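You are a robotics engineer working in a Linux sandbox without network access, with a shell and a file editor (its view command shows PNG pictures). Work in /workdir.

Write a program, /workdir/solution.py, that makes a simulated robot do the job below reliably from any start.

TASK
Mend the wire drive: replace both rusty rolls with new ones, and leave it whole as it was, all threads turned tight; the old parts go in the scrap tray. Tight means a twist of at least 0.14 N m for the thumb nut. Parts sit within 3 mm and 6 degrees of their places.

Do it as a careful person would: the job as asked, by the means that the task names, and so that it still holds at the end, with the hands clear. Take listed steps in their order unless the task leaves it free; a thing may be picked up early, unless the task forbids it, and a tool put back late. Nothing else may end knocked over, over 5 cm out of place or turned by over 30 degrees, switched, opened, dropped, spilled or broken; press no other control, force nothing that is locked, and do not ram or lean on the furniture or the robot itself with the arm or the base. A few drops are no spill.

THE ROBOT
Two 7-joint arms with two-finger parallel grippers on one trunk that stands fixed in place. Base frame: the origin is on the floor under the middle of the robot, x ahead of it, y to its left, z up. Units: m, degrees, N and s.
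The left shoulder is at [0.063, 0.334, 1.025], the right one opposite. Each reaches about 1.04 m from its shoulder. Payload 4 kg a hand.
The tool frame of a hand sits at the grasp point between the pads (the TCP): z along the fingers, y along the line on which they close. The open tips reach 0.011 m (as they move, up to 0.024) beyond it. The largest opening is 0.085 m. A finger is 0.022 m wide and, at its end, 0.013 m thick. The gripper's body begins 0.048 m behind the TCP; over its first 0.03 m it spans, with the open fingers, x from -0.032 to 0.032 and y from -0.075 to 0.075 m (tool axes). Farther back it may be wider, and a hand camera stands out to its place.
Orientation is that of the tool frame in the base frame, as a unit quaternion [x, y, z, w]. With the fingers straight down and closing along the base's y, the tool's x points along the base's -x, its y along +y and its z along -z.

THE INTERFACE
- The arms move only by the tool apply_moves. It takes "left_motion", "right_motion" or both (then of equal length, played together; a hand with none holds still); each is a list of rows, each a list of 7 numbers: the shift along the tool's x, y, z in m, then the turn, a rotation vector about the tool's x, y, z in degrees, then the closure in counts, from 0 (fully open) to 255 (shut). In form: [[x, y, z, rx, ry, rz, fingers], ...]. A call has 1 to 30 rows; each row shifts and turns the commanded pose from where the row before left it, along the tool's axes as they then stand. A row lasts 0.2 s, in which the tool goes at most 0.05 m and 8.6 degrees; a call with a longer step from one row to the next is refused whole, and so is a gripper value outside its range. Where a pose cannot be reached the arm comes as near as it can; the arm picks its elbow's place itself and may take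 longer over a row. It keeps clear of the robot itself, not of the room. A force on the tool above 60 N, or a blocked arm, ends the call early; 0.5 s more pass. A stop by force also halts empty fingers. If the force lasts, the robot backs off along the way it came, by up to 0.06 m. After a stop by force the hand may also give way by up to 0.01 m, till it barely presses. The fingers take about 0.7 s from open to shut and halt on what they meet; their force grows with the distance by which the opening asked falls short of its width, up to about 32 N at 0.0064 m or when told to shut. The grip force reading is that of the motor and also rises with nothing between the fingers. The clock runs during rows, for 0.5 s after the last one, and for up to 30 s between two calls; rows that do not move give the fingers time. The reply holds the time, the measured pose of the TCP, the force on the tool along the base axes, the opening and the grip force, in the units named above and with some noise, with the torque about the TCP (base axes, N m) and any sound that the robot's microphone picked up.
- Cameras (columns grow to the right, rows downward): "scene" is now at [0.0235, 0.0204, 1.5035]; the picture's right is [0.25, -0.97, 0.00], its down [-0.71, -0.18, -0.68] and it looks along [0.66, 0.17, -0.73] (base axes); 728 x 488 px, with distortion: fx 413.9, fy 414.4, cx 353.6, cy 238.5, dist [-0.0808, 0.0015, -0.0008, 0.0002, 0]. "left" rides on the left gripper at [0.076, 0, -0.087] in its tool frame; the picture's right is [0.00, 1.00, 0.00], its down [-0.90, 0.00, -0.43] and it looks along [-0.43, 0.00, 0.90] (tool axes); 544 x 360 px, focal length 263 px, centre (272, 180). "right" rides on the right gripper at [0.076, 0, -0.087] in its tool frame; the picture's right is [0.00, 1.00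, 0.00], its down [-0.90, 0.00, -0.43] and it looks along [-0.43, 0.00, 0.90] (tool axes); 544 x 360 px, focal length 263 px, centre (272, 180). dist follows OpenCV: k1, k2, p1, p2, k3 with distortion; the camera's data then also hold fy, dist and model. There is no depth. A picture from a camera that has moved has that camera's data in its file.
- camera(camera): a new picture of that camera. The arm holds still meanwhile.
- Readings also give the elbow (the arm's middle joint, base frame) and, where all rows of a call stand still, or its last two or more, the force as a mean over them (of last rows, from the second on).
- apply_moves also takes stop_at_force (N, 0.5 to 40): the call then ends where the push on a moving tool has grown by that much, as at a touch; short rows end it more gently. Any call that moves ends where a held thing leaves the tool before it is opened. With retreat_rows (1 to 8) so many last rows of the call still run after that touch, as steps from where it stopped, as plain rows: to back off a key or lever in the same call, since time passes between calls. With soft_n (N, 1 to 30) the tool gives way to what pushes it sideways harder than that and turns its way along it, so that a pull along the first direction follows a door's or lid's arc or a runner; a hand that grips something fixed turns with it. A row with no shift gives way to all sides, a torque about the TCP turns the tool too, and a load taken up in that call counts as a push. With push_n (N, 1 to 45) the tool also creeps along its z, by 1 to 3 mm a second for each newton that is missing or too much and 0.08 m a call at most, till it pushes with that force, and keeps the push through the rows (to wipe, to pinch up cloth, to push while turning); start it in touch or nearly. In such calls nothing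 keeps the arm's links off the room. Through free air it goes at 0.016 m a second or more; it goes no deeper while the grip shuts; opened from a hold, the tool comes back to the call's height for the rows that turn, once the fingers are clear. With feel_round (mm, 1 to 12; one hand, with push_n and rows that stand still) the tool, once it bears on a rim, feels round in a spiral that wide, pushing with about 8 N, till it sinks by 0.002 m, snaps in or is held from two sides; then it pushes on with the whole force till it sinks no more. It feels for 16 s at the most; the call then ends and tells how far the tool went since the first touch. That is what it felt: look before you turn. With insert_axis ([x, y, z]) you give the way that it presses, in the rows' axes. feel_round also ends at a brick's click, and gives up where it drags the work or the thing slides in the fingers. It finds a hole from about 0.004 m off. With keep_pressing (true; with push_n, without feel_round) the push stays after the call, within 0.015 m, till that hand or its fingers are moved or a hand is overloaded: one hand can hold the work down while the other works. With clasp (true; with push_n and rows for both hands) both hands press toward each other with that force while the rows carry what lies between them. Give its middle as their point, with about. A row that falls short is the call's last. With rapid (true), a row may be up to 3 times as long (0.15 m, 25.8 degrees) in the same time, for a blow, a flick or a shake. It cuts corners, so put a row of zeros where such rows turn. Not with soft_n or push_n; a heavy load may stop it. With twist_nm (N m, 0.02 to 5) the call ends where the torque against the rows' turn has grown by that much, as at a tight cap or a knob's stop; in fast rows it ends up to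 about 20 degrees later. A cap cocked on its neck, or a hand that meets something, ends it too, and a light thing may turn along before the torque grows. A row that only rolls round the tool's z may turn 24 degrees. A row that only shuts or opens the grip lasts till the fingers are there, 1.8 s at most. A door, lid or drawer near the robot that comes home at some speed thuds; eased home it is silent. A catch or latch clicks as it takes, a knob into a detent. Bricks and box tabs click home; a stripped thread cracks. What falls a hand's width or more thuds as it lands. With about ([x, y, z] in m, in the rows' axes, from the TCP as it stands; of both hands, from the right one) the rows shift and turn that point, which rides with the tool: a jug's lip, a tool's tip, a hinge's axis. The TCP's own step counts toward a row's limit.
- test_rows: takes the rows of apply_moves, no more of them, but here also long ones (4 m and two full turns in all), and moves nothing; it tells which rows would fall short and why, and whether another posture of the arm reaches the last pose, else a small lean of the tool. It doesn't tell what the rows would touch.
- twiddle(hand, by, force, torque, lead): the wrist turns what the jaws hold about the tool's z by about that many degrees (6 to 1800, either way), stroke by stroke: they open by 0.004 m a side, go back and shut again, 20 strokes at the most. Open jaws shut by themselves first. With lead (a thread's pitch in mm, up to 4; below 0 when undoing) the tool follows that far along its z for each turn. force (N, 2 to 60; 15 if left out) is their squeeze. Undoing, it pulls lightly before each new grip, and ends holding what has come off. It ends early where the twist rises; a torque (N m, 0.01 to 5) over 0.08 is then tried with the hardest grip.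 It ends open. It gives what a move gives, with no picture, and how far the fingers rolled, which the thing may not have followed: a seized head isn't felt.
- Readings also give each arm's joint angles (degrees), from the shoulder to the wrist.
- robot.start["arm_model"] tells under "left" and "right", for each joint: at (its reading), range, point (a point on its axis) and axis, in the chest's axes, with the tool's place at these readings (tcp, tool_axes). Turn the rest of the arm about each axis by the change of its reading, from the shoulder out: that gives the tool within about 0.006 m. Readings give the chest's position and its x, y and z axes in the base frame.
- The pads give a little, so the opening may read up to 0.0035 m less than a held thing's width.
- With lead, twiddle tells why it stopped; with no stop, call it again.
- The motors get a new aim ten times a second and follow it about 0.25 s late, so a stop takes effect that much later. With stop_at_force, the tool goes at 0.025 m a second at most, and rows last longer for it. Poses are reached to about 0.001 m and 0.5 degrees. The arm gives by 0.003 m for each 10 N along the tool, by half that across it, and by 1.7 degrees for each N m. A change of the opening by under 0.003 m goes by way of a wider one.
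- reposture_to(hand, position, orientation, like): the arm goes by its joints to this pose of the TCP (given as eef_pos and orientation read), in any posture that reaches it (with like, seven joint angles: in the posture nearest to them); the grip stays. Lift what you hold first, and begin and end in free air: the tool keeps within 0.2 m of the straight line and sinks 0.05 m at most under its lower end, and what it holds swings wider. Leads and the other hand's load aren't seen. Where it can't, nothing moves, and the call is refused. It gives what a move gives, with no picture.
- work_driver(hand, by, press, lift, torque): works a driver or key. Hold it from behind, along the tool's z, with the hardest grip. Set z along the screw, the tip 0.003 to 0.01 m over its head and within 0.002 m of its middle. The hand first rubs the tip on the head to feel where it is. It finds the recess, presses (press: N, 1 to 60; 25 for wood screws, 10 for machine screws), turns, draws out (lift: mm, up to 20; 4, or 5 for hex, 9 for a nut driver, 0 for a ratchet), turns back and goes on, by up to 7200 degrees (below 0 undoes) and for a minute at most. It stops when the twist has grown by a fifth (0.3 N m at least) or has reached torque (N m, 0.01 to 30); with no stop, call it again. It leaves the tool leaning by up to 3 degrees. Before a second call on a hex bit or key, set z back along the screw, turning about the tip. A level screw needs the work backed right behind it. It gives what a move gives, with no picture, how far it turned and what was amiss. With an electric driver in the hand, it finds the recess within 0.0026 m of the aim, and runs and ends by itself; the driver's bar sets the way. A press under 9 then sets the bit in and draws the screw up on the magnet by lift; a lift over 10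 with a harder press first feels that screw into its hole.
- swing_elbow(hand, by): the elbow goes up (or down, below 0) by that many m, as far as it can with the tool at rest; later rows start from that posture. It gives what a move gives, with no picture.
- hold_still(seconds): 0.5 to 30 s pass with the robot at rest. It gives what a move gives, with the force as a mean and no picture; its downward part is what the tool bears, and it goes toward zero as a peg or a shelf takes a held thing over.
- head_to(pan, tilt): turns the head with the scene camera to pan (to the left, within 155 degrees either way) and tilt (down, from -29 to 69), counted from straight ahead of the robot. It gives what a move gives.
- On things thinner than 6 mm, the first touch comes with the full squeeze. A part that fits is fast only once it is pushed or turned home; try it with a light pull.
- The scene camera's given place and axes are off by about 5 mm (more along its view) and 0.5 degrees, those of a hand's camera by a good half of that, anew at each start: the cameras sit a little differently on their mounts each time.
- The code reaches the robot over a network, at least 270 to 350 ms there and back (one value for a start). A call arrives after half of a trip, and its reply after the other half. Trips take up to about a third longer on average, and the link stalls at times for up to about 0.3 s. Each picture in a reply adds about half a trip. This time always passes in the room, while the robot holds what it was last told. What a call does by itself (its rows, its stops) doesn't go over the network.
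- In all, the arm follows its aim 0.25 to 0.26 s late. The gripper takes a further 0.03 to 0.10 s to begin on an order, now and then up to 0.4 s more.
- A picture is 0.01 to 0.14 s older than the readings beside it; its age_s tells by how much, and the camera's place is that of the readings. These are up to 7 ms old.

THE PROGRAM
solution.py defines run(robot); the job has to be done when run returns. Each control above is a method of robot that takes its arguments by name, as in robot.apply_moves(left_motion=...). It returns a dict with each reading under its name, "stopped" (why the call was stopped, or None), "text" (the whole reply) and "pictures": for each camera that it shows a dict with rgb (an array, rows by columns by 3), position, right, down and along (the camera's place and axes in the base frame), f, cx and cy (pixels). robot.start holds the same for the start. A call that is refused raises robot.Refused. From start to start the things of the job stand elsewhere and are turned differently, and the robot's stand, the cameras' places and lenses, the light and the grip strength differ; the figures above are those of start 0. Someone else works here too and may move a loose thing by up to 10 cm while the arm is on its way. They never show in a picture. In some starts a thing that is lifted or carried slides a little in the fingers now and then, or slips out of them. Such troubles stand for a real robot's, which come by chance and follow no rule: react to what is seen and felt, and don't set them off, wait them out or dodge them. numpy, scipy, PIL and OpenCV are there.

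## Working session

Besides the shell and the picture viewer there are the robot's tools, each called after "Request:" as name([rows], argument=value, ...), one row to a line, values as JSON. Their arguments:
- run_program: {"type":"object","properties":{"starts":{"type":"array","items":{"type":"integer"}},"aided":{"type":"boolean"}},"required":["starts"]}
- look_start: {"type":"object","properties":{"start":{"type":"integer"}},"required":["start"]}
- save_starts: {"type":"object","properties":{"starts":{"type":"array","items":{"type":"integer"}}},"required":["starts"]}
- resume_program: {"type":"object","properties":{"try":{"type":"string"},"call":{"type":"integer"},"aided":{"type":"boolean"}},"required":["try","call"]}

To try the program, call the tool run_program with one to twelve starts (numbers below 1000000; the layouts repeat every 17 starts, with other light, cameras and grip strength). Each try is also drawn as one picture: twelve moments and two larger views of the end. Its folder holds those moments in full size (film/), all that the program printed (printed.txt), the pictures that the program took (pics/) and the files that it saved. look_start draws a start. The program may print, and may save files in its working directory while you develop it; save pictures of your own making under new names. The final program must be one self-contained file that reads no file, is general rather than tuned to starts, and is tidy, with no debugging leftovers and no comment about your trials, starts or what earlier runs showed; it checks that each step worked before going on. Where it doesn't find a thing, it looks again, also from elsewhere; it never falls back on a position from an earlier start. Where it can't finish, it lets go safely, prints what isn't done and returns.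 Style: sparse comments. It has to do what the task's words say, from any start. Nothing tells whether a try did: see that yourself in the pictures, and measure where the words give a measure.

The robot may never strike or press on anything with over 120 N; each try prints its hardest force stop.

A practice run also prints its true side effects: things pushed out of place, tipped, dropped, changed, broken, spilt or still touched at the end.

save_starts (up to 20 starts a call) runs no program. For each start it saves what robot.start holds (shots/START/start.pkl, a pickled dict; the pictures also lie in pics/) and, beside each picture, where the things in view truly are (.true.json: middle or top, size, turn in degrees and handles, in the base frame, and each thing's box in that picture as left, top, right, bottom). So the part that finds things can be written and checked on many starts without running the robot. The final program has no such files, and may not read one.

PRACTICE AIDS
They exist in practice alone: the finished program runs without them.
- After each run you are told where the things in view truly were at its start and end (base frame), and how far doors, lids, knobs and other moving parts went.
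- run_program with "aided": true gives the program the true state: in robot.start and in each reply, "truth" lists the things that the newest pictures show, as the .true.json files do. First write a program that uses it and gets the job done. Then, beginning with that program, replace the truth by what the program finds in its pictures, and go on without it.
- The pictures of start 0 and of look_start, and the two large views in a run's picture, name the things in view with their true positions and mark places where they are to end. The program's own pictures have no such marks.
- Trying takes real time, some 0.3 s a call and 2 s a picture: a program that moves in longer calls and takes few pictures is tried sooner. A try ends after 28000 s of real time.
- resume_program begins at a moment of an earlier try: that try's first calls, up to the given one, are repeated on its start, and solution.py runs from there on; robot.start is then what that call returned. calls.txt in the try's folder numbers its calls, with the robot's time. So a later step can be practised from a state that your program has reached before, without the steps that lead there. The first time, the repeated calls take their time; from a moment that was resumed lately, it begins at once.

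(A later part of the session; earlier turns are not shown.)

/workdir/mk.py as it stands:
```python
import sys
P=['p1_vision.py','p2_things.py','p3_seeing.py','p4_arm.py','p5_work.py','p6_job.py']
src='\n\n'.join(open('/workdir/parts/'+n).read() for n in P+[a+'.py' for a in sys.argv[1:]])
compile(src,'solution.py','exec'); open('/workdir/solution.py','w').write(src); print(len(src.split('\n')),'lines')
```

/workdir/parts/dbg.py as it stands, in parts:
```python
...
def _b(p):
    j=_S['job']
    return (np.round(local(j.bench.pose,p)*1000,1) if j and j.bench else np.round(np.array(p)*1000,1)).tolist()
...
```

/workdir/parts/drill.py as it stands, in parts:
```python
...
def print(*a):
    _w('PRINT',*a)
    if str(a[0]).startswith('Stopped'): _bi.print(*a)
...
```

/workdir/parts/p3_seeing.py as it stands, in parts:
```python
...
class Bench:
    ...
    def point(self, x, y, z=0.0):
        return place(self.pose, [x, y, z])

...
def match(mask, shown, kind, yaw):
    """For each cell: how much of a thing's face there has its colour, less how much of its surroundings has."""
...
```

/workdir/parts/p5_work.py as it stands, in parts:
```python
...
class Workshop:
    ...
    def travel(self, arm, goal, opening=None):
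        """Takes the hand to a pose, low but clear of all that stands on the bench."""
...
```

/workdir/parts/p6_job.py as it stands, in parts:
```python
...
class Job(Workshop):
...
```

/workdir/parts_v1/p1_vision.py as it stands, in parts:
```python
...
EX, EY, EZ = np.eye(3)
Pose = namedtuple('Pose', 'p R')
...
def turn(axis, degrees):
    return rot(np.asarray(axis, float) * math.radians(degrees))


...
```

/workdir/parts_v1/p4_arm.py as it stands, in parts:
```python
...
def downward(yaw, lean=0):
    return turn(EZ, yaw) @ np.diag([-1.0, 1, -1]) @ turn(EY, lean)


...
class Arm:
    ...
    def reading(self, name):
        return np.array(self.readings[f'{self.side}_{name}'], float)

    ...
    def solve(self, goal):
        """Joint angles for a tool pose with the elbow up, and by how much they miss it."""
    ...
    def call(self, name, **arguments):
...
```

```bash
cd /workdir; cat parts/dbg.py parts/drill.py parts/inj.py lg.py tmp/sm.py
```

```text
# ---- development tracing ----
import json as _json, functools as _ft, builtins as _bi, traceback as _tb, time as _time
_log=open('log.txt','w',buffering=1); _S={'t':0,'truth':None,'n':0,'job':None}
np.set_printoptions(suppress=True,linewidth=200,legacy='1.25')
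def _w(*a): _log.write('%6.1f '%_S['t']+' '.join(str(x) for x in a)+'\n')
def print(*a):
    _w('PRINT',*a)
    if not str(a[0]).startswith('Done'): _bi.print('%.0f'%_S['t'],*a)
def _b(p):
    j=_S['job']
    return (np.round(local(j.bench.pose,p)*1000,1) if j and j.bench else np.round(np.array(p)*1000,1)).tolist()
def _f(x):
    if isinstance(x,Pose): return '<%s tilt%.0f>'%(_b(x.p),min(tilt_of(x),180-tilt_of(x)) if abs(x.R[2,2])>2 else tilt_of(x))
    if isinstance(x,Fit): return 'Fit(%s s%.2f v%.2f)'%(_f(x.pose),x.score,x.seen)
    if isinstance(x,Thing): return x.kind.name
    if isinstance(x,Kind): return x.name
    if isinstance(x,Arm): return x.side
    if isinstance(x,View): return 'v%s'%getattr(x,'n','')
    if isinstance(x,np.ndarray): return str(_b(x)) if x.shape==(3,) else 'arr'
    if isinstance(x,(list,tuple)): return '['+' '.join(_f(y) for y in x[:4])+']'
    if isinstance(x,float): return '%.4g'%x
    if isinstance(x,Workshop): return ''
    return str(x)[:30]
def _trace(owner,name):
    fn=getattr(owner,name) if owner else globals()[name]
    @_ft.wraps(fn)
    def g(*a,**k):
        t0=_time.process_time(); r=fn(*a,**k); dt=_time.process_time()-t0
        _w('  >',name,*[_f(x) for x in a],'->',_f(r),'cpu%.1f'%dt if dt>1 and not owner else ''); return r
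    if owner: setattr(owner,name,g)
    else: globals()[name]=g
for _n in('find_drive','examine'): _trace(None,_n)
for _n in('plan_grasp','plan_release','settled','confirm'): _trace(Workshop,_n)
for _n in('is_seated','rolls_in_tray','holds_on','tighten'): _trace(Job,_n)
_trace(Bench,'find'); _trace(Arm,'twist')
_fit=fit
def fit(shape,start,views,spread,*a,**k):
    r=_fit(shape,start,views,spread,*a,**k)
    import sys
    who=sys._getframe(1).f_code.co_name
    if who in('measure','arm_for','scrap','is_seated'): _w('  > fit',who,_f(start),_f(r),np.round(r.pose.p,4),'mount',np.round(views[0].camera.mount*1000,1) if k.get('calibrate') else '')
    if who=='attempt' and sys._getframe(2).f_code.co_name!='examine': _S['rs']=max(_S.get('rs',0),r.score)
    return r
_regard=Workshop.regard
def _reg(self,thing,view):
    _S['rs']=0; _regard(self,thing,view); o=''
    ts=[t for t in _S['truth'] or [] if t['name']==thing.kind.name]
    if ts:
        t=min(ts,key=lambda t:norm(np.array(t['centre'])-view.tool.p)); o='true %s tilt %s'%(np.round(local(view.tool,t['centre'])*1000,1),t['tilt'])
    _w('  > regard',thing.kind.name,np.round(thing.grip.p*1000,1),'askew %.1f'%angle(thing.grip.R[:,2],-EZ),'s%.2f'%_S['rs'],thing.sure,o)
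Workshop.regard=_reg
_vinit=View.__init__
def _vi(self,*a,**k): _vinit(self,*a,**k); self.n=_S['n']
View.__init__=_vi
class _Robot:
    def __init__(s,r): s._r=r; s.start=r.start; s.Refused=r.Refused; s.views=[]; s.last=dict(r.start)
    def __getattr__(s,name):
        fn=getattr(s._r,name)
        def g(**k):
            _S['n']+=1
            r0=fn(**k); s.last.update(r0); r=dict(s.last); r['truth']=r0.get('truth'); r['stopped']=r0.get('stopped'); _S['t']=r['time_s']
            side='left' if 'left_motion' in k else 'right' if 'right_motion' in k else k.get('hand') or k.get('camera')
            if side not in('left','right'): _w(_S['n'],name,k); return r0
            R=Rotation.from_quat(r[side+'_orientation']).as_matrix(); q=r[side+'_joint angles']; o=''
            if name=='camera':
                _S['truth']=r.get('truth'); j=_S['job']
                arm=[a for a in j.arms if a.side==side][0]
                s.views.append(dict(n=_S['n'],side=side,p=r[side+'_eef_pos'],q=r[side+'_orientation'],w=r[side+'_grip_width'],truth=r.get('truth'),mount=arm.camera.mount.tolist(),bench=[j.bench.pose.p.tolist(),j.bench.pose.R.tolist()]))
                _json.dump(s.views,open('views.json','w'))
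                o='PIC '+' '.join('%s%s%s'%(t['name'].split()[0][:3],[round(x) for x in _b(t['centre'])],'t%d'%t['tilt'] if t['tilt'] else '') for t in r.get('truth') or [] if 'centre' in t and norm(np.array(t['centre'])-r[side+'_eef_pos'])<0.22)
            elif name=='apply_moves':
                rows=np.array(k[side+'_motion']); o='%dr rz%.0f g%d %s'%(len(rows),rows[:,5].sum(),rows[-1,6],{a:b for a,b in k.items() if 'motion' not in a} or '')
            _w(_S['n'],side[0],_b(r[side+'_eef_pos']),'ln%.1f'%angle(R[:,2],-EZ),'j3 %.0f j4 %.0f j7 %.0f eY%.0f'%(q[2],q[3],q[6],_b(r[side+'_elbow'])[1]),'w%.1f'%(r[side+'_grip_width']*1000),'F',r[side+'_force'],'Tz',r[side+'_ft_torque'][2],o,('STOP '+r['stopped']) if r['stopped'] else '',
               *[l for l in r['text'].split('\n') if not l.startswith(('left','right','chest','head','time','mean','pict','truth')) and len(l)<300 and name!='camera' and not (r['stopped'] and r['stopped'] in l)])
            return r0
        return g
_jinit=Job.__init__
def _ji(self,r): _jinit(self,r); _S['job']=self
Job.__init__=_ji
_att=Job.attempt
def _a(self,*a):
    try: return _att(self,*a)
    except Failure: raise
    except Exception: _w(_tb.format_exc()); _bi.print(_tb.format_exc()[-700:]); raise
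Job.attempt=_a
_run=run
def run(robot):
    try: _run(_Robot(robot))
    except Exception: _w(_tb.format_exc()); _bi.print(_tb.format_exc()[-900:])
    j=_S['job']
    if j.bench: cv2.imwrite('ground.png',np.clip(np.nan_to_num(j.heights(np.nan_to_num(j.ground,nan=0.1)))*2500,0,255).astype(np.uint8)[::-1,::-1])
    _bi.print('end %.0f s'%_S['t'])
# ---- development only: lets go of things in transit, over and over, to exercise the recovery code ----
import random as _rnd, sys as _sys
_I={'armed':False,'rng':_rnd.Random()}
_send=Arm.send
def _isend(self,steps,**o):
    steps=list(steps)
    if self.held and _I['armed'] and _sys._getframe(1).f_code.co_name=='travel':
        _I['armed']=False; k=_I['rng'].randrange(0,min(len(steps),28))
        op=int(255*(1-(self.held.width+0.006)/0.0852))
        rows=[[*map(float,s),self.closure] for s in steps[:k]]+[[*map(float,steps[k]),op],[0]*6+[op]]
        self.readings.update(self.robot.apply_moves(**{self.side+'_motion':rows}))
        _w('INJECT',self.held.kind.name,_b(self.pose.p))
        return _send(self,[STILL])
    return _send(self,steps,**o)
Arm.send=_isend
def print(*a):
    _w('PRINT',*a)
    if str(a[0]).startswith('Stopped'): _bi.print(*a)
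def _drop(self,thing):
    arm=self.fetch(thing); _I['armed']=True
    y=0 if thing.kind is BAR else _I['rng'].choice(STUDS)
    yaw=math.degrees(rotvec(self.bench.pose.R)[2])
    R=cheapest([(0,Pose(self.bench.point(0,y,0.13),R)) for R in (downward(yaw+90),downward(yaw-90))],lambda p,_:self.awkwardness(arm,p)).R
    try: self.travel(arm,Pose(self.bench.point(0,y,0.132),R))
    except Again: pass
    _I['armed']=False
    self.free_hands()
def _recover(self,thing): self.set_aside(self.fetch(thing))
def _drill(self):
    pool=[self.nuts[0],self.nuts[1],self.bar,self.bar,self.bar,self.new[0]]; out=[]
    for _ in range(_ROUNDS):
        if not pool or _S['t']>1500: break
        thing=_I['rng'].choice(pool); t0=_S['t']
        try:
            self.attempt(_drop,self,thing); t0=_S['t']; _w('DROPPED',thing.kind.name)
            self.attempt(lambda:self.fetch(thing)); _w('RECOVERED'); out.append('%s %.0f ok%.0f'%(thing.kind.name[:3],t0,_S['t']-t0))
            self.attempt(lambda:self.main.held and self.set_aside(self.main))
        except Failure as e:
            _w('LOST',e); out.append('%s %.0f LOST(%s)'%(thing.kind.name[:3],t0,e)); pool=[t for t in pool if t is not thing]
            self.free_hands(); thing.pose=None
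    _bi.print('; '.join(out))
_ROUNDS=10
_steps=Job.steps
Job.steps=lambda self:_steps(self)[:6]+[('drill',_drill,self)]
# ---- development only: lets go of the load in transit to exercise the recovery code ----
import random as _rnd, sys as _sys
_I={'left':3,'rng':_rnd.Random()}
_send=Arm.send
def _isend(self,steps,**o):
    steps=list(steps)
    if self.held and _I['left']>0 and _sys._getframe(1).f_code.co_name=='travel' and len(steps)>2 and _I['rng'].random()<0.33:
        _I['left']-=1; k=_I['rng'].randrange(0,min(len(steps),28))
        print('INJECT',self.held.kind.name,'row',k,'of',len(steps))
        rows=[[*map(float,s),self.closure] for s in steps[:k]]+[[*map(float,steps[k]),int(255*(1-(self.held.width+0.006)/0.0852))],[0]*6+[int(255*(1-(self.held.width+0.006)/0.0852))]]
        self.readings.update(self.robot.apply_moves(**{self.side+'_motion':rows}))
        print('  at',_b(self.pose.p))
        return _send(self,[STILL])
    return _send(self,steps,**o)
Arm.send=_isend
import sys,re
# usage: lg.py run t0 t1 [flags]  e: examine lines, p: truth in pics, j: joints
run,t0,t1=sys.argv[1],float(sys.argv[2]),float(sys.argv[3]); fl=sys.argv[4] if len(sys.argv)>4 else ''
for l in open(f'/workdir/runs/{run}/log.txt'):
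    try: t=float(l[:7])
    except: print(l.rstrip()); continue
    if not t0<=t<=t1 or 'keys' in l or '> load' in l: continue
    if 'examine' in l and 'e' not in fl: continue
    l=l.rstrip()
    if 'PIC' in l:
        l=re.sub(r' [lr] \[.*PIC',' PIC',l)
        if 'p' not in fl: l=l[:l.index('PIC')+3]
    if 'j' not in fl: l=re.sub(r' j3 \S+ j4 \S+','',l); l=re.sub(r' eY\S+','',l)
    l=re.sub(r'STOP stopped in row (\d+) \(\w+ hand\): the (\w+).*',r'STOP r\1 \2',l)
    l=re.sub(r'(plan_release  \w+) .* arr',r'\1',l); l=l.replace('<<run_path>.Bench object at 0x','').replace("'stop_at_force'",'saf').replace(', ',',').replace('rz-0 ','').replace('rz0 ','').replace('  ',' ').replace("'",'')
    if 'm' in fl and re.match(r'\s*[\d.]+ \d+ ',l) and 'STOP' not in l: continue
    print(l.strip()[:210])
import sys,re
run,t0,t1=sys.argv[1],float(sys.argv[2]),float(sys.argv[3]); last=''
for l in open(f'/workdir/runs/{run}/log.txt'):
    try: t=float(l[:7])
    except: print(l.rstrip()); continue
    if not t0<=t<=t1: continue
    if 'PIC' in l and len(sys.argv)>4:
        s=' '.join(x for x in re.findall(r'\w+\[[-\d, ]+\](?:t\d+)?',l[l.index('PIC'):]) if x.startswith(sys.argv[4]))
        if s and s!=last: print(l.split()[0],l.split()[1],'PIC',s.replace(', ',',')); last=s
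    if re.search(r'PRINT|INJECT|DROPPED|RECOVERED|LOST|plan_grasp|plan_release|regard|STOP.*(force|held)|confirm.*\[(left|right)',l):
        l=re.sub(r' j3 \S+ j4 \S+ j7 \S+ eY\S+','',l); l=re.sub(r'STOP stopped in row (\d+) \(\w+ hand\): the (\w+).*',r'STOP \2',l); l=re.sub(r'(plan_\w+  \w+ \w+ \w+|plan_release  \w+).*->',r'\1 ->',l)
        print(l.strip().replace(', ',',').replace('  ',' ').replace("'stop_at_force'",'saf')[:150])
```

```bash
cd /workdir; grep -n "did not get" runs/017_*/log.txt | awk -F: '{print $1}' | sort | uniq -c; grep -n "did not get" runs/017_start220/log.txt | head -5; python3 lg.py 017_start220 500 560 j | cut -c1-260 | head -60
```

```text
     24 runs/017_start212/log.txt
     41 runs/017_start216/log.txt
     41 runs/017_start220/log.txt
355: 511.9 PRINT Trying again: the hand did not get where it should.
360: 516.0 PRINT While setting it down, the hand did not get where it should.
380: 539.7 PRINT Trying again: the hand did not get where it should.
398: 557.6 PRINT Trying again: the hand did not get where it should.
416: 575.4 PRINT Trying again: the hand did not get where it should.
500.5 215 r [-31.0,-63.0,77.7] ln0.1 j3 -92 j4 85 j7 118 eY-375 w51.0 F [0.4,0.2,-0.3] Tz 0.03 1r g102 {saf: 4}
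502.0 216 r [-31.1,-62.9,77.9] ln0.1 j3 -92 j4 85 j7 118 eY-375 w39.8 F [0.0,0.3,-0.2] Tz 0.0 1r g255
504.5 217 r [-30.6,-63.7,120.9] ln0.1 j3 -94 j4 83 j7 119 eY-376 w39.8 F [0.5,-0.2,-2.0] Tz 0.02 2r g255 {saf: 7}
504.5 218 PIC
504.5  > regard new roll [ 0.3 -0. 17.1] askew 0.8 s0.59 True true [-0.2 0. 18.3] tilt 0
504.5 RECOVERED
504.5  > plan_release right -> <[-152.0,-138.0,23.7] tilt179>
509.4 219 r [-124.1,-119.1,86.0] ln0.5 j3 -116 j4 108 j7 175 eY-371 w39.8 F [-0.6,0.5,-1.8] Tz 0.0 16r rz-105 g255
510.6 220 r [-123.9,-119.0,86.1] ln0.5 j3 -116 j4 108 j7 175 eY-370 w39.8 F [0.1,0.3,-1.0] Tz -0.03 6r rz-25 g255
511.9 221 r [-124.0,-119.0,86.1] ln0.5 j3 -116 j4 108 j7 175 eY-370 w39.8 F [0.2,-0.5,-1.3] Tz -0.03 6r rz-25 g255
511.9 PRINT Trying again: the hand did not get where it should.
511.9  > plan_release right -> <[-152.0,-138.0,23.7] tilt179>
513.5 222 r [-124.0,-119.0,86.1] ln0.5 j3 -116 j4 108 j7 175 eY-370 w39.8 F [0.4,0.2,-1.0] Tz 0.02 6r rz-25 g255
514.7 223 r [-124.0,-119.1,86.1] ln0.5 j3 -116 j4 108 j7 175 eY-370 w39.8 F [0.3,-0.1,-1.2] Tz 0.01 6r rz-25 g255
516.0 224 r [-124.0,-119.1,86.1] ln0.5 j3 -116 j4 108 j7 175 eY-370 w39.8 F [0.7,0.5,0.2] Tz -0.04 6r rz-25 g255
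516.0 PRINT While setting it down,the hand did not get where it should.
517.3 225 r [-124.0,-121.3,72.5] ln0.5 j3 -116 j4 108 j7 176 eY-372 w39.8 F [0.1,-0.8,-1.1] Tz 0.02 6r g255 {saf: 3}
519.4 226 r [-123.9,-121.3,72.8] ln0.5 j3 -116 j4 108 j7 176 eY-373 w49.0 F [-0.4,1.1,0.1] Tz 0.0 1r g109
522.3 227 r [-124.0,-120.4,122.6] ln0.6 j3 -116 j4 106 j7 176 eY-376 w49.0 F [-0.1,0.0,-0.6] Tz 0.02 2r g109 {saf: 8}
526.0 228 r [-130.0,84.0,102.9] ln12.0 j3 -99 j4 88 j7 153 eY-254 w85.3 F [-0.4,0.1,-0.6] Tz -0.01 11r rz25 g1
526.0 229 PIC
532.5 230 r [-127.9,108.5,113.5] ln12.1 j3 -102 j4 71 j7 88 eY-243 w85.3 F [-0.1,-0.3,-0.7] Tz 0.0 13r rz80 g1
532.5 231 PIC
532.5  > settled keeper bar <[-117.5,128.8,4.3] tilt4> [v229 v231] -> <[-117.4,128.8,4.1] tilt0>
532.5  > confirm keeper bar <[-117.6,128.7,6.4] tilt3> v229 False -> [right [v229 v231]]
532.5  > plan_grasp right keeper bar [v229 v231] -> <[-117.4,128.8,25.1] tilt180>
537.2 232 r [-120.5,123.9,91.7] ln3.2 j3 -100 j4 63 j7 176 eY-194 w31.4 F [-0.2,-0.2,-0.3] Tz 0.0 17r rz-114 g162
538.4 233 r [-119.8,122.9,91.4] ln3.2 j3 -102 j4 63 j7 176 eY-194 w31.4 F [0.3,0.5,0.5] Tz 0.01 6r rz-27 g162
539.7 234 r [-119.7,123.2,91.0] ln3.2 j3 -102 j4 63 j7 176 eY-188 w31.4 F [0.0,-0.1,-0.2] Tz 0.0 6r rz-27 g162
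539.7 PRINT Trying again: the hand did not get where it should.
541.6 235 r [-119.3,121.2,115.9] ln3.2 j3 -105 j4 62 j7 175 eY-190 w31.4 F [0.6,0.5,-0.1] Tz -0.01 2r g162 {saf: 8}
544.1 236 r [-130.3,83.2,103.8] ln12.3 j3 -102 j4 88 j7 154 eY-260 w84.8 F [0.3,0.8,0.1] Tz 0.02 4r rz7 g1
544.1 237 PIC
550.1 238 r [-128.6,111.3,113.0] ln12.2 j3 -104 j4 70 j7 88 eY-238 w84.8 F [-0.2,-0.5,0.9] Tz 0.0 13r rz81 g1
550.1 239 PIC
550.1  > settled keeper bar <[-117.3,128.9,4.9] tilt2> [v237 v239] -> <[-117.4,128.9,4.2] tilt0>
550.1  > confirm keeper bar <[-117.3,128.8,6.2] tilt3> v237 False -> [right [v237 v239]]
550.1  > plan_grasp right keeper bar [v237 v239] -> <[-117.4,128.9,25.2] tilt180>
555.1 240 r [-120.0,124.7,91.0] ln2.8 j3 -103 j4 63 j7 176 eY-188 w31.7 F [-0.5,0.2,-0.4] Tz -0.01 17r rz-114 g162
556.4 241 r [-119.9,124.8,91.3] ln2.7 j3 -103 j4 63 j7 175 eY-188 w31.7 F [1.2,0.0,0.1] Tz 0.0 6r rz-27 g162
557.6 242 r [-120.0,124.7,91.3] ln2.8 j3 -103 j4 63 j7 175 eY-188 w31.7 F [-0.5,0.2,0.1] Tz 0.01 6r rz-27 g162
557.6 PRINT Trying again: the hand did not get where it should.
558.9 243 r [-119.4,123.6,103.5] ln2.8 j3 -104 j4 63 j7 175 eY-188 w31.7 F [-0.9,-0.2,0.1] Tz -0.01 2r g162 {saf: 8}
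```

```bash
cd /workdir; cat > tmp/j3.py <<'E'
import sys,re,glob
for d in sorted(sum([glob.glob('/workdir/runs/'+a) for a in sys.argv[1:]],[])):
    rows=[]
    for l in open(d+'/log.txt'):
        m=re.match(r'\s*([\d.]+) \d+ ([lr]) .* j3 (\S+) j4 (\S+) j7 (\S+) eY(\S+)',l)
        if m: rows.append((float(m[1]),m[2],float(m[3]),float(m[4]),float(m[5]),float(m[6])))
    side=max('lr',key=lambda s:sum(r[1]==s for r in rows)); rows=[r for r in rows if r[1]==side]
    s=' '.join('%4d'%([r for r in rows if r[0]<=t] or rows[:1])[-1][2] for t in range(0,int(rows[-1][0]),60))
    print(d.split('/')[-1][:12],side,'j3 %d..%d j7 %d..%d |'%(min(r[2] for r in rows),max(r[2] for r in rows),min(r[4] for r in rows),max(r[4] for r in rows)),s)
E
python3 tmp/j3.py '014*' '017*'
```

```text
014_start117 l j3 -57..63 j7 -139..155 |  -23   60  -44   58   41   52   13   28  -12    4   -4   32   60   46   21   54   43
014_start120 l j3 -62..68 j7 -134..157 |  -37   65  -54   66  -53   62    2   28   18    8   34   -9   41   63   48   18   58   42
014_start123 l j3 -61..60 j7 -140..155 |    9   -6   51  -49   41  -42   20   30    6    6    7  -16   31   47   45   54   44   40
014_start126 l j3 -60..62 j7 -134..155 |    3   58  -52   46   58   46   28   33   -6    3   20   50   36    7  -58   40   37
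014_start129 r j3 -83..75 j7 -151..116 |    2   42  -66   72  -62  -63  -20  -40  -19  -16  -43  -60  -63  -70  -12  -66  -67
014_start132 r j3 -86..77 j7 -148..109 |  -51    3   73  -43  -65  -66  -37   -9  -28  -54  -52  -29  -73  -45   -7  -75  -43
014_start135 r j3 -74..71 j7 -152..134 |    0  -59   68  -53  -63   58  -42  -39   -9  -14    6  -64  -61  -44  -69  -56  -49
014_start138 l j3 -59..62 j7 -139..154 |  -15   50  -56   50   50  -39   36   42   10    8   18   61   45   15   51   41
014_start14 l j3 -60..63 j7 -134..151 |   26   58  -54   61   45  -54   35   48   16   10   28  -47   -3    9  -51    2
014_start141 l j3 -64..80 j7 -129..154 |   -3  -36   60   56  -53   66    2   34    4   45   58   44   72  -61   38   63   64   43
014_start6 l j3 -59..62 j7 -138..156 |    3  -16   46   58   55  -44   30    4   19   22    0   50   53   38   47   55   39
014_start7 l j3 -61..63 j7 -135..149 |   11   56  -59   61  -56   53   16   18   -7  -10   13   61   49   13   52   -6
017_start212 l j3 -59..114 j7 -176..165 |  -23   54  -53   51  -41   52    5    6   23    1    2    7   10   48   98  109  108  106   92   96  100  105  101  104   87  109
017_start215 l j3 -56..60 j7 -144..149 |   20   54  -55   41   40  -30   24   16    3    6  -13   -4    9    3   20    1    1   17   21   10   20   12   14   25   27   27   38   16   24   37
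017_start216 l j3 -56..116 j7 -176..148 |   19  -10   57  -54   51  -47   19  -10   -8   10    6   -1   -4    3   88  100   96  101  110  105   87  105  104  106  104  106  105
017_start217 r j3 -84..78 j7 -148..109 |   10  -63  -72  -49   74   78  -32  -35  -54  -22   -1  -28  -24   -7    3   -9    4   -5    1  -18  -16  -12  -47
017_start218 l j3 -61..61 j7 -135..148 |   29   -6   60  -57   53  -43   34   26   24   23   49    2   29   19   -3    0   45    3    6  -17    2   -2    1  -15   -6  -10
017_start219 l j3 -55..58 j7 -138..147 |   -8  -26   55  -43   54  -51   39   12   17   28    7   36    7  -14   -3   -2  -23    8    2  -21    2   12  -23   19
017_start220 r j3 -118..73 j7 -170..176 |    2  -69   53  -56  -65   71  -48  -50  -98 -102 -104 -108 -104  -99  -98 -111 -109 -115 -102  -86 -104 -105 -104 -104 -116 -104
017_start221 l j3 -59..61 j7 -135..144 |   15   49  -53   47  -43   55   -1   -5   12   13   32   -4   12    7    3   42   28   10   12   38   11   30   15   -4   11   21    2   19    7  -11   -2   12   13   17   20   25   16
```

```bash
cd /workdir; python3 lg.py 017_start220 418 470 j | cut -c1-170 | grep -v "settled\|confirm\|PIC" | head -40; echo; python3 lg.py 017_start212 775 830 j | cut -c1-170 | grep -v "settled\|confirm\|PIC" | head -30;  echo; python3 lg.py 017_start216 790 835 j | cut -c1-170 | grep -v "settled\|confirm\|PIC" | head -30
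```

```text
422.8 169 r [46.5,-170.3,87.8] ln0.1 j3 -48 j4 84 j7 -170 eY-409 w50.9 F [0.8,-0.3,-0.9] Tz -0.03 15r rz94 g102
425.5 171 r [48.1,-172.6,59.8] ln0.3 j3 -43 j4 86 j7 -169 eY-399 w50.9 F [-0.2,0.7,0.6] Tz 0.01 1r g102 {saf: 5}
426.6 172 r [48.2,-170.1,58.6] ln0.2 j3 -43 j4 85 j7 -169 eY-395 w50.9 F [-0.2,-0.8,-1.2] Tz 0.0 1r g102 {saf: 6}
427.7 173 r [47.6,-171.7,58.5] ln0.2 j3 -43 j4 86 j7 -169 eY-399 w50.9 F [0.4,0.0,0.6] Tz 0.0 1r g102 {saf: 6}
429.4 174 r [48.2,-171.8,37.0] ln0.2 j3 -42 j4 86 j7 -170 eY-394 w50.9 F [0.6,-1.2,0.1] Tz 0.04 1r g102 {saf: 4}
431.3 175 r [48.4,-171.7,37.7] ln0.1 j3 -42 j4 86 j7 -170 eY-395 w39.9 F [0.0,0.7,0.4] Tz -0.02 1r g255
433.4 176 r [48.6,-172.4,67.3] ln0.1 j3 -43 j4 85 j7 -168 eY-401 w39.9 F [-0.3,0.1,-1.0] Tz -0.01 1r g255 {saf: 7}
433.4  > regard new roll [ 0.1 0. 18.4] askew 0.1 s0.85 True true [-0.5 -0.1 19.7] tilt 0
433.4 RECOVERED
433.4  > plan_release right -> <[-166.1,-170.1,25.0] tilt180>
441.2 178 r [-103.6,-169.2,85.9] ln0.1 j3 -86 j4 111 j7 16 eY-473 w39.9 F [0.5,0.2,-1.1] Tz -0.01 30r rz-227 g255
444.6 179 r [-167.9,-168.1,73.6] ln0.2 j3 -95 j4 120 j7 92 eY-448 w39.9 F [0.8,0.0,-0.7] Tz -0.02 13r rz-94 g255
444.6  > regard new roll [-1.1 -0. 20.1] askew 0.2 s0.71 True true [-0.3 0.1 20. ] tilt 0
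447.5 181 r [-165.4,-169.0,37.9] ln0.1 j3 -92 j4 122 j7 92 eY-445 w39.9 F [-0.1,0.0,-1.0] Tz -0.01 2r g255 {saf: 4}
449.2 182 r [-164.3,-169.9,26.2] ln0.1 j3 -90 j4 122 j7 92 eY-446 w39.9 F [0.6,0.3,-0.5] Tz 0.03 1r g255 {saf: 3} STOP r1 force
450.5 183 r [-164.3,-169.8,26.4] ln0.1 j3 -90 j4 122 j7 92 eY-446 w49.1 F [1.0,-0.2,0.3] Tz 0.0 1r g109
451.7 184 r [-164.2,-169.9,76.5] ln0.2 j3 -95 j4 120 j7 94 eY-452 w49.1 F [-0.6,0.7,-0.6] Tz 0.03 2r g109
453.5 186 r [-164.9,-170.1,83.3] ln0.1 j3 -96 j4 120 j7 94 eY-454 w49.1 F [-1.2,-0.8,0.1] Tz 0.0 1r g109
455.5 187 r [-192.0,-207.4,104.0] ln12.1 j3 -106 j4 138 j7 114 eY-488 w85.2 F [-0.6,-0.6,-0.8] Tz 0.03 6r rz-35 g1
460.0 189 r [-179.8,-185.5,110.7] ln12.6 j3 -101 j4 125 j7 57 eY-545 w85.2 F [0.1,1.0,0.3] Tz 0.0 13r rz80 g1
460.0  > plan_grasp right new roll [v188 v190] -> <[-164.9,-169.2,23.3] tilt180>
463.4 191 r [-165.2,-169.5,73.0] ln0.4 j3 -94 j4 120 j7 79 eY-448 w51.3 F [-0.5,0.3,-0.3] Tz 0.01 6r rz-29 g102
466.3 193 r [-166.0,-169.1,46.3] ln0.2 j3 -90 j4 121 j7 78 eY-446 w51.3 F [-0.1,0.9,-0.8] Tz -0.03 1r g102 {saf: 5}
467.4 194 r [-164.5,-169.9,45.8] ln0.2 j3 -90 j4 121 j7 78 eY-448 w51.3 F [0.2,0.3,-0.3] Tz 0.03 1r g102 {saf: 6}
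468.4 195 r [-165.0,-168.9,45.6] ln0.2 j3 -90 j4 121 j7 77 eY-450 w51.3 F [0.2,0.3,0.3] Tz 0.03 1r g102 {saf: 6}

776.8 348 l [-115.7,28.0,45.1] ln0.1 j3 50 j4 82 j7 164 eY-35 w51.0 F [0.5,0.3,-0.7] Tz 0.01 1r g102 {saf: 5}
778.5 349 l [-115.4,27.9,23.6] ln0.1 j3 48 j4 83 j7 165 eY-41 w51.0 F [0.5,0.0,0.3] Tz 0.0 1r g102 {saf: 4}
779.7 350 l [-115.4,28.0,24.6] ln0.2 j3 48 j4 83 j7 165 eY-36 w38.7 F [0.4,-0.1,-0.1] Tz 0.02 1r g255
781.7 351 l [-115.3,27.7,54.8] ln0.2 j3 50 j4 82 j7 164 eY-33 w38.7 F [0.3,-0.2,0.5] Tz -0.01 1r g255 {saf: 7}
781.7  > regard new roll [ 0.1 -0. 18.2] askew 1.1 s0.75 True true [ 0.4 0. 20.1] tilt 180
781.7 RECOVERED
781.7  > plan_release left -> <[-89.7,-62.0,24.7] tilt179>
789.5 353 l [-97.6,-34.8,84.3] ln0.6 j3 83 j4 70 j7 -63 eY-110 w38.7 F [0.0,-0.1,-1.7] Tz 0.03 30r rz-228 g255
793.2 354 l [-90.3,-61.9,73.7] ln0.9 j3 89 j4 65 j7 -170 eY-116 w38.7 F [-0.2,0.2,-1.6] Tz -0.01 14r rz-102 g255
793.2  > regard new roll [ 0.2 -0. 17.5] askew 0.5 s0.83 True true [-0.4 0.3 20. ] tilt 179
796.1 356 l [-88.8,-61.7,36.5] ln0.9 j3 87 j4 66 j7 -169 eY-119 w38.7 F [0.1,0.0,-0.9] Tz -0.02 2r g255 {saf: 4}
797.8 357 l [-88.4,-61.9,24.3] ln0.9 j3 87 j4 66 j7 -169 eY-122 w38.7 F [-0.2,0.2,0.3] Tz 0.01 1r g255 {saf: 3} STOP r1 force
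799.0 358 l [-88.5,-62.0,24.3] ln0.9 j3 87 j4 66 j7 -169 eY-122 w47.8 F [0.2,-0.1,0.6] Tz -0.02 1r g112
800.3 359 l [-88.4,-61.7,75.1] ln0.8 j3 88 j4 64 j7 -170 eY-116 w47.8 F [-1.0,0.1,-0.6] Tz -0.03 2r g112
802.2 361 l [-88.9,-62.2,84.0] ln0.9 j3 88 j4 64 j7 -170 eY-113 w47.8 F [-0.3,0.3,-0.1] Tz 0.01 1r g112
806.2 362 l [-182.1,290.1,103.7] ln11.8 j3 98 j4 113 j7 -144 eY-29 w85.2 F [0.5,-0.6,-0.4] Tz 0.04 16r rz-40 g1
811.9 364 l [-182.7,303.8,105.8] ln18.6 j3 99 j4 115 j7 -69 eY-65 w85.2 F [0.9,-0.1,0.1] Tz 0.01 12r rz79 g1
811.9  > plan_grasp left keeper bar [v363 v365] -> <[-164.7,286.3,25.1] tilt180>
816.9 366 l [-164.2,287.1,74.2] ln0.1 j3 94 j4 98 j7 -159 eY-1 w30.7 F [0.1,0.1,-0.4] Tz 0.0 13r rz-83 g162
819.8 368 l [-164.9,286.1,47.9] ln0.1 j3 93 j4 99 j7 -158 eY-6 w30.7 F [0.4,-0.4,0.1] Tz -0.01 1r g162 {saf: 5}
821.5 369 l [-164.9,285.7,24.2] ln0.1 j3 90 j4 100 j7 -158 eY-4 w30.7 F [-0.2,0.7,-0.7] Tz 0.0 1r g162 {saf: 4}
822.9 370 l [-164.9,285.6,24.5] ln0.1 j3 90 j4 100 j7 -158 eY-4 w19.7 F [-0.1,0.0,1.0] Tz 0.04 1r g255
825.0 371 l [-165.3,284.7,53.9] ln0.1 j3 93 j4 99 j7 -158 eY-4 w19.7 F [-0.1,0.8,0.1] Tz -0.01 1r g255 {saf: 7}
825.0  > regard keeper bar [36.9 -0. 19.8] askew 0.6 s0.86 True true [36.3 -0.5 22.2] tilt 0
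825.0  > plan_release left -> <[-85.5,250.7,25.3] tilt179>
828.3 373 l [-133.5,270.9,85.7] ln0.5 j3 109 j4 91 j7 -176 eY10 w19.7 F [0.5,0.0,-1.0] Tz -0.02 6r rz-30 g255
829.5 374 l [-133.7,270.4,87.8] ln0.4 j3 109 j4 91 j7 -175 eY10 w19.7 F [-0.4,0.3,0.1] Tz -0.02 5r rz-18 g255

792.6 360 l [-159.6,15.0,71.7] ln0.2 j3 -15 j4 88 j7 -18 eY149 w51.0 F [-0.1,0.2,0.8] Tz 0.0 8r rz-43 g102
795.2 362 l [-159.6,17.2,45.3] ln0.2 j3 -14 j4 89 j7 -18 eY146 w51.0 F [1.0,0.6,-0.4] Tz 0.01 1r g102 {saf: 5}
796.2 363 l [-160.0,15.6,46.2] ln0.2 j3 -14 j4 89 j7 -18 eY146 w51.0 F [-0.6,1.2,-0.1] Tz 0.0 1r g102 {saf: 6}
797.9 364 l [-159.5,15.5,21.9] ln0.2 j3 -14 j4 90 j7 -18 eY139 w51.0 F [0.1,0.0,0.3] Tz -0.01 1r g102 {saf: 4}
799.9 365 l [-159.2,15.4,22.4] ln0.0 j3 -14 j4 90 j7 -18 eY139 w38.9 F [0.8,0.2,-1.3] Tz 0.0 1r g255
801.9 366 l [-157.9,16.0,54.3] ln0.0 j3 -14 j4 89 j7 -18 eY147 w38.9 F [-0.4,-0.3,-2.0] Tz 0.01 1r g255 {saf: 7}
801.9  > regard new roll [-0.5 -0. 15.6] askew 0.2 s0.84 True true [-0.1 0.1 16.5] tilt 0
803.9 368 l [-158.0,15.9,54.8] ln0.1 j3 -14 j4 89 j7 -18 eY146 w45.2 F [0.7,0.2,0.1] Tz 0.02 2r g120
803.9 INJECT new roll [-158.0,15.9,54.8]
805.3 369 l [-158.0,15.9,54.6] ln0.1 j3 -14 j4 89 j7 -18 eY146 w0.1 F [-0.2,-0.3,0.6] Tz -0.02 1r g255
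806.5 370 l [-158.0,15.9,54.7] ln0.1 j3 -14 j4 89 j7 -18 eY146 w10.2 F [0.1,0.4,0.7] Tz -0.03 1r g228
809.3 371 l [-159.1,15.7,103.9] ln0.1 j3 -16 j4 87 j7 -16 eY153 w10.2 F [-0.2,-0.8,0.2] Tz 0.03 2r g228 {saf: 8}
809.3 DROPPED new roll
811.9 372 l [-199.7,32.0,111.5] ln10.2 j3 -16 j4 107 j7 -15 eY176 w84.9 F [-0.3,-0.1,-1.3] Tz 0.01 4r rz5 g1
818.1 374 l [-202.3,31.8,102.1] ln35.4 j3 -8 j4 132 j7 1 eY128 w84.9 F [0.3,0.2,0.0] Tz 0.01 20r rz139 g1
818.1  > plan_grasp left new roll [v373 v375] -> <[-157.9,16.0,23.4] tilt180>
824.5 376 l [-157.1,16.0,75.1] ln0.2 j3 71 j4 90 j7 -127 eY-102 w51.1 F [-0.2,-0.5,-0.7] Tz 0.01 19r rz-128 g102
827.2 378 l [-159.0,14.8,44.2] ln0.2 j3 68 j4 91 j7 -125 eY-104 w51.1 F [0.6,-0.2,-0.1] Tz -0.01 1r g102 {saf: 5}
828.2 379 l [-158.5,16.2,45.4] ln0.6 j3 68 j4 91 j7 -125 eY-105 w51.1 F [0.4,0.3,0.7] Tz -0.02 1r g102 {saf: 6}
829.9 380 l [-157.3,16.8,23.1] ln0.6 j3 67 j4 91 j7 -124 eY-104 w51.1 F [0.4,0.0,-1.6] Tz 0.02 1r g102 {saf: 4}
831.3 381 l [-157.4,16.5,23.3] ln0.5 j3 67 j4 91 j7 -124 eY-104 w40.1 F [-0.1,-0.1,0.1] Tz 0.0 1r g255
833.3 382 l [-157.8,16.4,54.5] ln0.5 j3 68 j4 91 j7 -125 eY-101 w40.1 F [0.0,-0.2,-1.7] Tz 0.01 1r g255 {saf: 7}
833.3  > regard new roll [-0.4 -0. 16.9] askew 0.5 s0.77 True true [-0.5 -0.5 17.7] tilt 0
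833.3 RECOVERED
833.3  > plan_release left -> <[-119.6,76.2,23.6] tilt180>
```

```bash
cd /workdir; cat > parts/t_elbow.py <<'E'
def _t(self):
    arm=self.main
    def show(tag):
        q=arm.reading('joint angles'); _bi.print(tag,'t%.0f'%_S['t'],_b(arm.pose.p),q.round().tolist(),'elbow',arm.reading('elbow').round(3).tolist(),'model j7 %.0f'%arm.solve(arm.pose)[0][6],'wrist %.0f'%arm.wrist)
    p=self.bench.point(-0.11,0.0,0.13)
    def at(w):
        pose=Pose(p,downward(180))
        for _ in range(2): pose=Pose(p,pose.R@turn(EZ,w-arm.solve(pose)[0][6]))
        return pose
    self.travel(arm,at(0)); show('start')
    for first in (165,-165):
        try: self.travel(arm,at(first))
        except Again as e: _bi.print(e)
        show('first')
        r=arm.call('swing_elbow',hand=arm.side,by=-0.08); show('down'); _bi.print([l for l in r['text'].split('\n') if not l.startswith(('left','right','chest','head','time','mean','pict','truth'))])
        try: self.travel(arm,at(-first*0.9))
        except Again as e: _bi.print(e)
        show('other')
        r=arm.call('swing_elbow',hand=arm.side,by=0.3); show('up'); _bi.print([l for l in r['text'].split('\n') if not l.startswith(('left','right','chest','head','time','mean','pict','truth'))])
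        try: self.travel(arm,at(-first*0.9))
        except Again as e: _bi.print(e)
        show('again')
        self.travel(arm,at(0)); show('zero')
        try:
            r=arm.call('swing_elbow',hand=arm.side,by=0.3); show('up'); _bi.print([l for l in r['text'].split('\n') if not l.startswith(('left','right','chest','head','time','mean','pict','truth'))])
        except Exception as e: _bi.print('EXC',repr(e))
_steps=Job.steps
Job.steps=lambda self:_steps(self)[:2]+[('t',_t,self)]
E
python3 mk.py dbg t_elbow
```

```text
1774 lines
```

Request:
run_program(starts=[212,220], aided=true)

```text
start 212: the program ran to its end; ended at 91 s after 31 calls; force stops 0; side effects: none; picture: runs/018_start212/film.png
truly, at the start (base frame, m): new roll middle [0.673, -0.133, 0.758], turned -174.0 degrees; new roll middle [0.603, 0.06, 0.746], turned 39.0 degrees; keeper bar middle [0.704, 0.12, 0.819], turned -90.0 degrees; thumb nut middle [0.704, 0.156, 0.833], turned -90.0 degrees; thumb nut middle [0.704, 0.084, 0.833], turned -90.0 degrees; rusty roll middle [0.704, 0.156, 0.809], turned -90.0 degrees; rusty roll middle [0.704, 0.084, 0.809], turned -90.0 degrees; scrap top [0.619, 0.268, 0.744], turned -105.0 degrees; roll board middle [0.658, -0.11, 0.75], turned -89.0 degrees; scrap tray middle [0.619, 0.268, 0.755], turned -105.0 degrees
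truly, at the end (base frame, m): new roll middle [0.673, -0.133, 0.758], turned -174.0 degrees; new roll middle [0.603, 0.06, 0.746], turned 39.0 degrees; keeper bar middle [0.704, 0.12, 0.819], turned -90.0 degrees; thumb nut middle [0.704, 0.156, 0.833], turned -90.0 degrees; thumb nut middle [0.704, 0.084, 0.833], turned -90.0 degrees; rusty roll middle [0.704, 0.156, 0.809], turned -90.0 degrees; rusty roll middle [0.704, 0.084, 0.809], turned -90.0 degrees; scrap top [0.619, 0.268, 0.744], turned -105.0 degrees; scrap tray middle [0.619, 0.268, 0.755], turned -105.0 degrees; roll board middle [0.658, -0.11, 0.75], turned -89.0 degrees
start t32 [-110.2, -0.3, 128.9] [16.0, 45.0, -10.0, 73.0, 8.0, 62.0, -6.0] elbow [0.346, 0.249, 1.321] model j7 0 wrist -6
first t38 [-110.0, -0.1, 130.8] [-1.0, 54.0, -49.0, 72.0, 40.0, 71.0, 139.0] elbow [0.399, 0.346, 1.276] model j7 165 wrist 139
down t40 [-109.8, 0.1, 130.6] [-8.0, 66.0, -76.0, 71.0, 63.0, 86.0, 127.0] elbow [0.438, 0.394, 1.202] model j7 165 wrist 127
[]
other t50 [-109.8, -0.4, 131.3] [15.0, 45.0, -12.0, 72.0, 10.0, 64.0, -156.0] elbow [0.351, 0.258, 1.319] model j7 -149 wrist -156
up t51 [-109.8, -0.4, 131.3] [15.0, 45.0, -12.0, 72.0, 10.0, 64.0, -156.0] elbow [0.351, 0.258, 1.319] model j7 -149 wrist -156
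[]
again t52 [-110.0, -0.3, 129.3] [15.0, 46.0, -12.0, 72.0, 10.0, 63.0, -156.0] elbow [0.35, 0.257, 1.321] model j7 -149 wrist -156
zero t57 [-109.6, 0.5, 129.2] [-1.0, 53.0, -47.0, 72.0, 38.0, 70.0, -25.0] elbow [0.397, 0.345, 1.275] model j7 1 wrist -25
up t60 [-110.3, 0.2, 129.4] [19.0, 44.0, -3.0, 73.0, 2.0, 62.0, -1.0] elbow [0.341, 0.238, 1.324] model j7 1 wrist -1
[]
first t65 [-110.1, 0.1, 129.5] [41.0, 48.0, 38.0, 74.0, -29.0, 67.0, -145.0] elbow [0.303, 0.128, 1.304] model j7 -166 wrist -145
down t67 [-110.3, -0.3, 129.5] [53.0, 60.0, 71.0, 75.0, -56.0, 82.0, -129.0] elbow [0.293, 0.044, 1.231] model j7 -165 wrist -129
[]
other t78 [-110.1, -0.0, 129.7] [21.0, 44.0, 0.0, 73.0, -0.0, 62.0, 149.0] elbow [0.335, 0.231, 1.326] model j7 149 wrist 149
up t79 [-110.2, -0.2, 129.7] [21.0, 44.0, 0.0, 73.0, -0.0, 62.0, 149.0] elbow [0.339, 0.226, 1.323] model j7 149 wrist 149
[]
again t80 [-109.7, 0.3, 129.9] [22.0, 45.0, 0.0, 73.0, -0.0, 63.0, 149.0] elbow [0.338, 0.224, 1.322] model j7 148 wrist 149
zero t85 [-109.5, 0.4, 129.7] [40.0, 48.0, 37.0, 74.0, -29.0, 68.0, 21.0] elbow [0.307, 0.132, 1.304] model j7 1 wrist 21
up t87 [-109.6, 0.7, 129.9] [32.0, 45.0, 21.0, 74.0, -17.0, 64.0, 12.0] elbow [0.319, 0.176, 1.32] model j7 1 wrist 12
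[]
end 90 s

start 220: the program ran to its end; ended at 89 s after 30 calls; force stops 0; side effects: none; picture: runs/018_start220/film.png
truly, at the start (base frame, m): new roll middle [0.745, -0.266, 0.75], turned -39.0 degrees; new roll middle [0.567, -0.498, 0.758], turned -57.0 degrees; keeper bar middle [0.654, -0.342, 0.819], turned -135.0 degrees; thumb nut middle [0.679, -0.317, 0.833], turned -135.0 degrees; thumb nut middle [0.628, -0.367, 0.833], turned -135.0 degrees; rusty roll middle [0.679, -0.317, 0.809], turned -135.0 degrees; rusty roll middle [0.628, -0.367, 0.809], turned -135.0 degrees; scrap top [0.779, -0.123, 0.744], turned -165.0 degrees; roll board middle [0.51, -0.455, 0.75], turned -149.0 degrees
truly, at the end (base frame, m): new roll middle [0.745, -0.266, 0.75], turned -39.0 degrees; new roll middle [0.567, -0.498, 0.758], turned -57.0 degrees; keeper bar middle [0.654, -0.342, 0.819], turned -135.0 degrees; thumb nut middle [0.679, -0.317, 0.833], turned -135.0 degrees; thumb nut middle [0.628, -0.367, 0.833], turned -135.0 degrees; rusty roll middle [0.679, -0.317, 0.809], turned -135.0 degrees; rusty roll middle [0.628, -0.367, 0.809], turned -135.0 degrees; scrap top [0.779, -0.123, 0.744], turned -165.0 degrees; roll board middle [0.51, -0.455, 0.75], turned -149.0 degrees; scrap tray middle [0.779, -0.123, 0.755], turned -165.0 degrees
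start t31 [-109.6, -0.4, 130.8] [5.0, 38.0, -4.0, 86.0, 3.0, 56.0, -2.0] elbow [0.32, -0.314, 1.354] model j7 -0 wrist 2
first t37 [-109.1, -0.3, 130.7] [30.0, 42.0, 39.0, 87.0, -29.0, 61.0, -142.0] elbow [0.31, -0.195, 1.334] model j7 165 wrist 142
down t39 [-109.1, -0.3, 130.0] [43.0, 55.0, 71.0, 88.0, -53.0, 76.0, -124.0] elbow [0.323, -0.1, 1.259] model j7 165 wrist 124
[]
other t49 [-109.5, -0.1, 130.5] [4.0, 38.0, -5.0, 86.0, 4.0, 56.0, 146.0] elbow [0.317, -0.318, 1.355] model j7 -149 wrist -146
up t50 [-109.7, 0.1, 130.5] [4.0, 38.0, -5.0, 86.0, 4.0, 56.0, 146.0] elbow [0.317, -0.318, 1.355] model j7 -149 wrist -146
[]
again t52 [-109.8, 0.1, 130.5] [4.0, 39.0, -5.0, 85.0, 4.0, 56.0, 146.0] elbow [0.322, -0.313, 1.353] model j7 -149 wrist -146
zero t57 [-110.0, -0.1, 129.7] [27.0, 41.0, 33.0, 87.0, -25.0, 60.0, 20.0] elbow [0.31, -0.211, 1.341] model j7 -0 wrist -20
up t59 [-109.8, 0.1, 130.1] [11.0, 38.0, 7.0, 86.0, -6.0, 56.0, 4.0] elbow [0.316, -0.285, 1.353] model j7 -0 wrist -4
[]
first t64 [-109.5, -0.6, 129.8] [-14.0, 44.0, -37.0, 85.0, 28.0, 61.0, 143.0] elbow [0.337, -0.403, 1.332] model j7 -165 wrist -143
down t66 [-109.6, -0.4, 128.9] [-26.0, 58.0, -68.0, 84.0, 54.0, 75.0, 125.0] elbow [0.372, -0.494, 1.254] model j7 -165 wrist -125
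[]
other t76 [-109.1, -0.8, 129.1] [12.0, 38.0, 8.0, 86.0, -6.0, 56.0, -144.0] elbow [0.314, -0.279, 1.358] model j7 149 wrist 144
up t78 [-109.4, -0.3, 129.6] [12.0, 38.0, 8.0, 86.0, -6.0, 56.0, -144.0] elbow [0.314, -0.279, 1.358] model j7 149 wrist 144
[]
again t79 [-109.7, 0.4, 129.7] [12.0, 38.0, 8.0, 86.0, -6.0, 56.0, -144.0] elbow [0.314, -0.282, 1.357] model j7 148 wrist 144
zero t84 [-110.5, 0.0, 130.1] [-10.0, 42.0, -30.0, 85.0, 24.0, 59.0, -19.0] elbow [0.332, -0.386, 1.337] model j7 0 wrist 19
up t86 [-110.7, 0.1, 130.4] [0.0, 39.0, -12.0, 86.0, 9.0, 56.0, -8.0] elbow [0.322, -0.338, 1.354] model j7 0 wrist 8
[]
end 88 s
```

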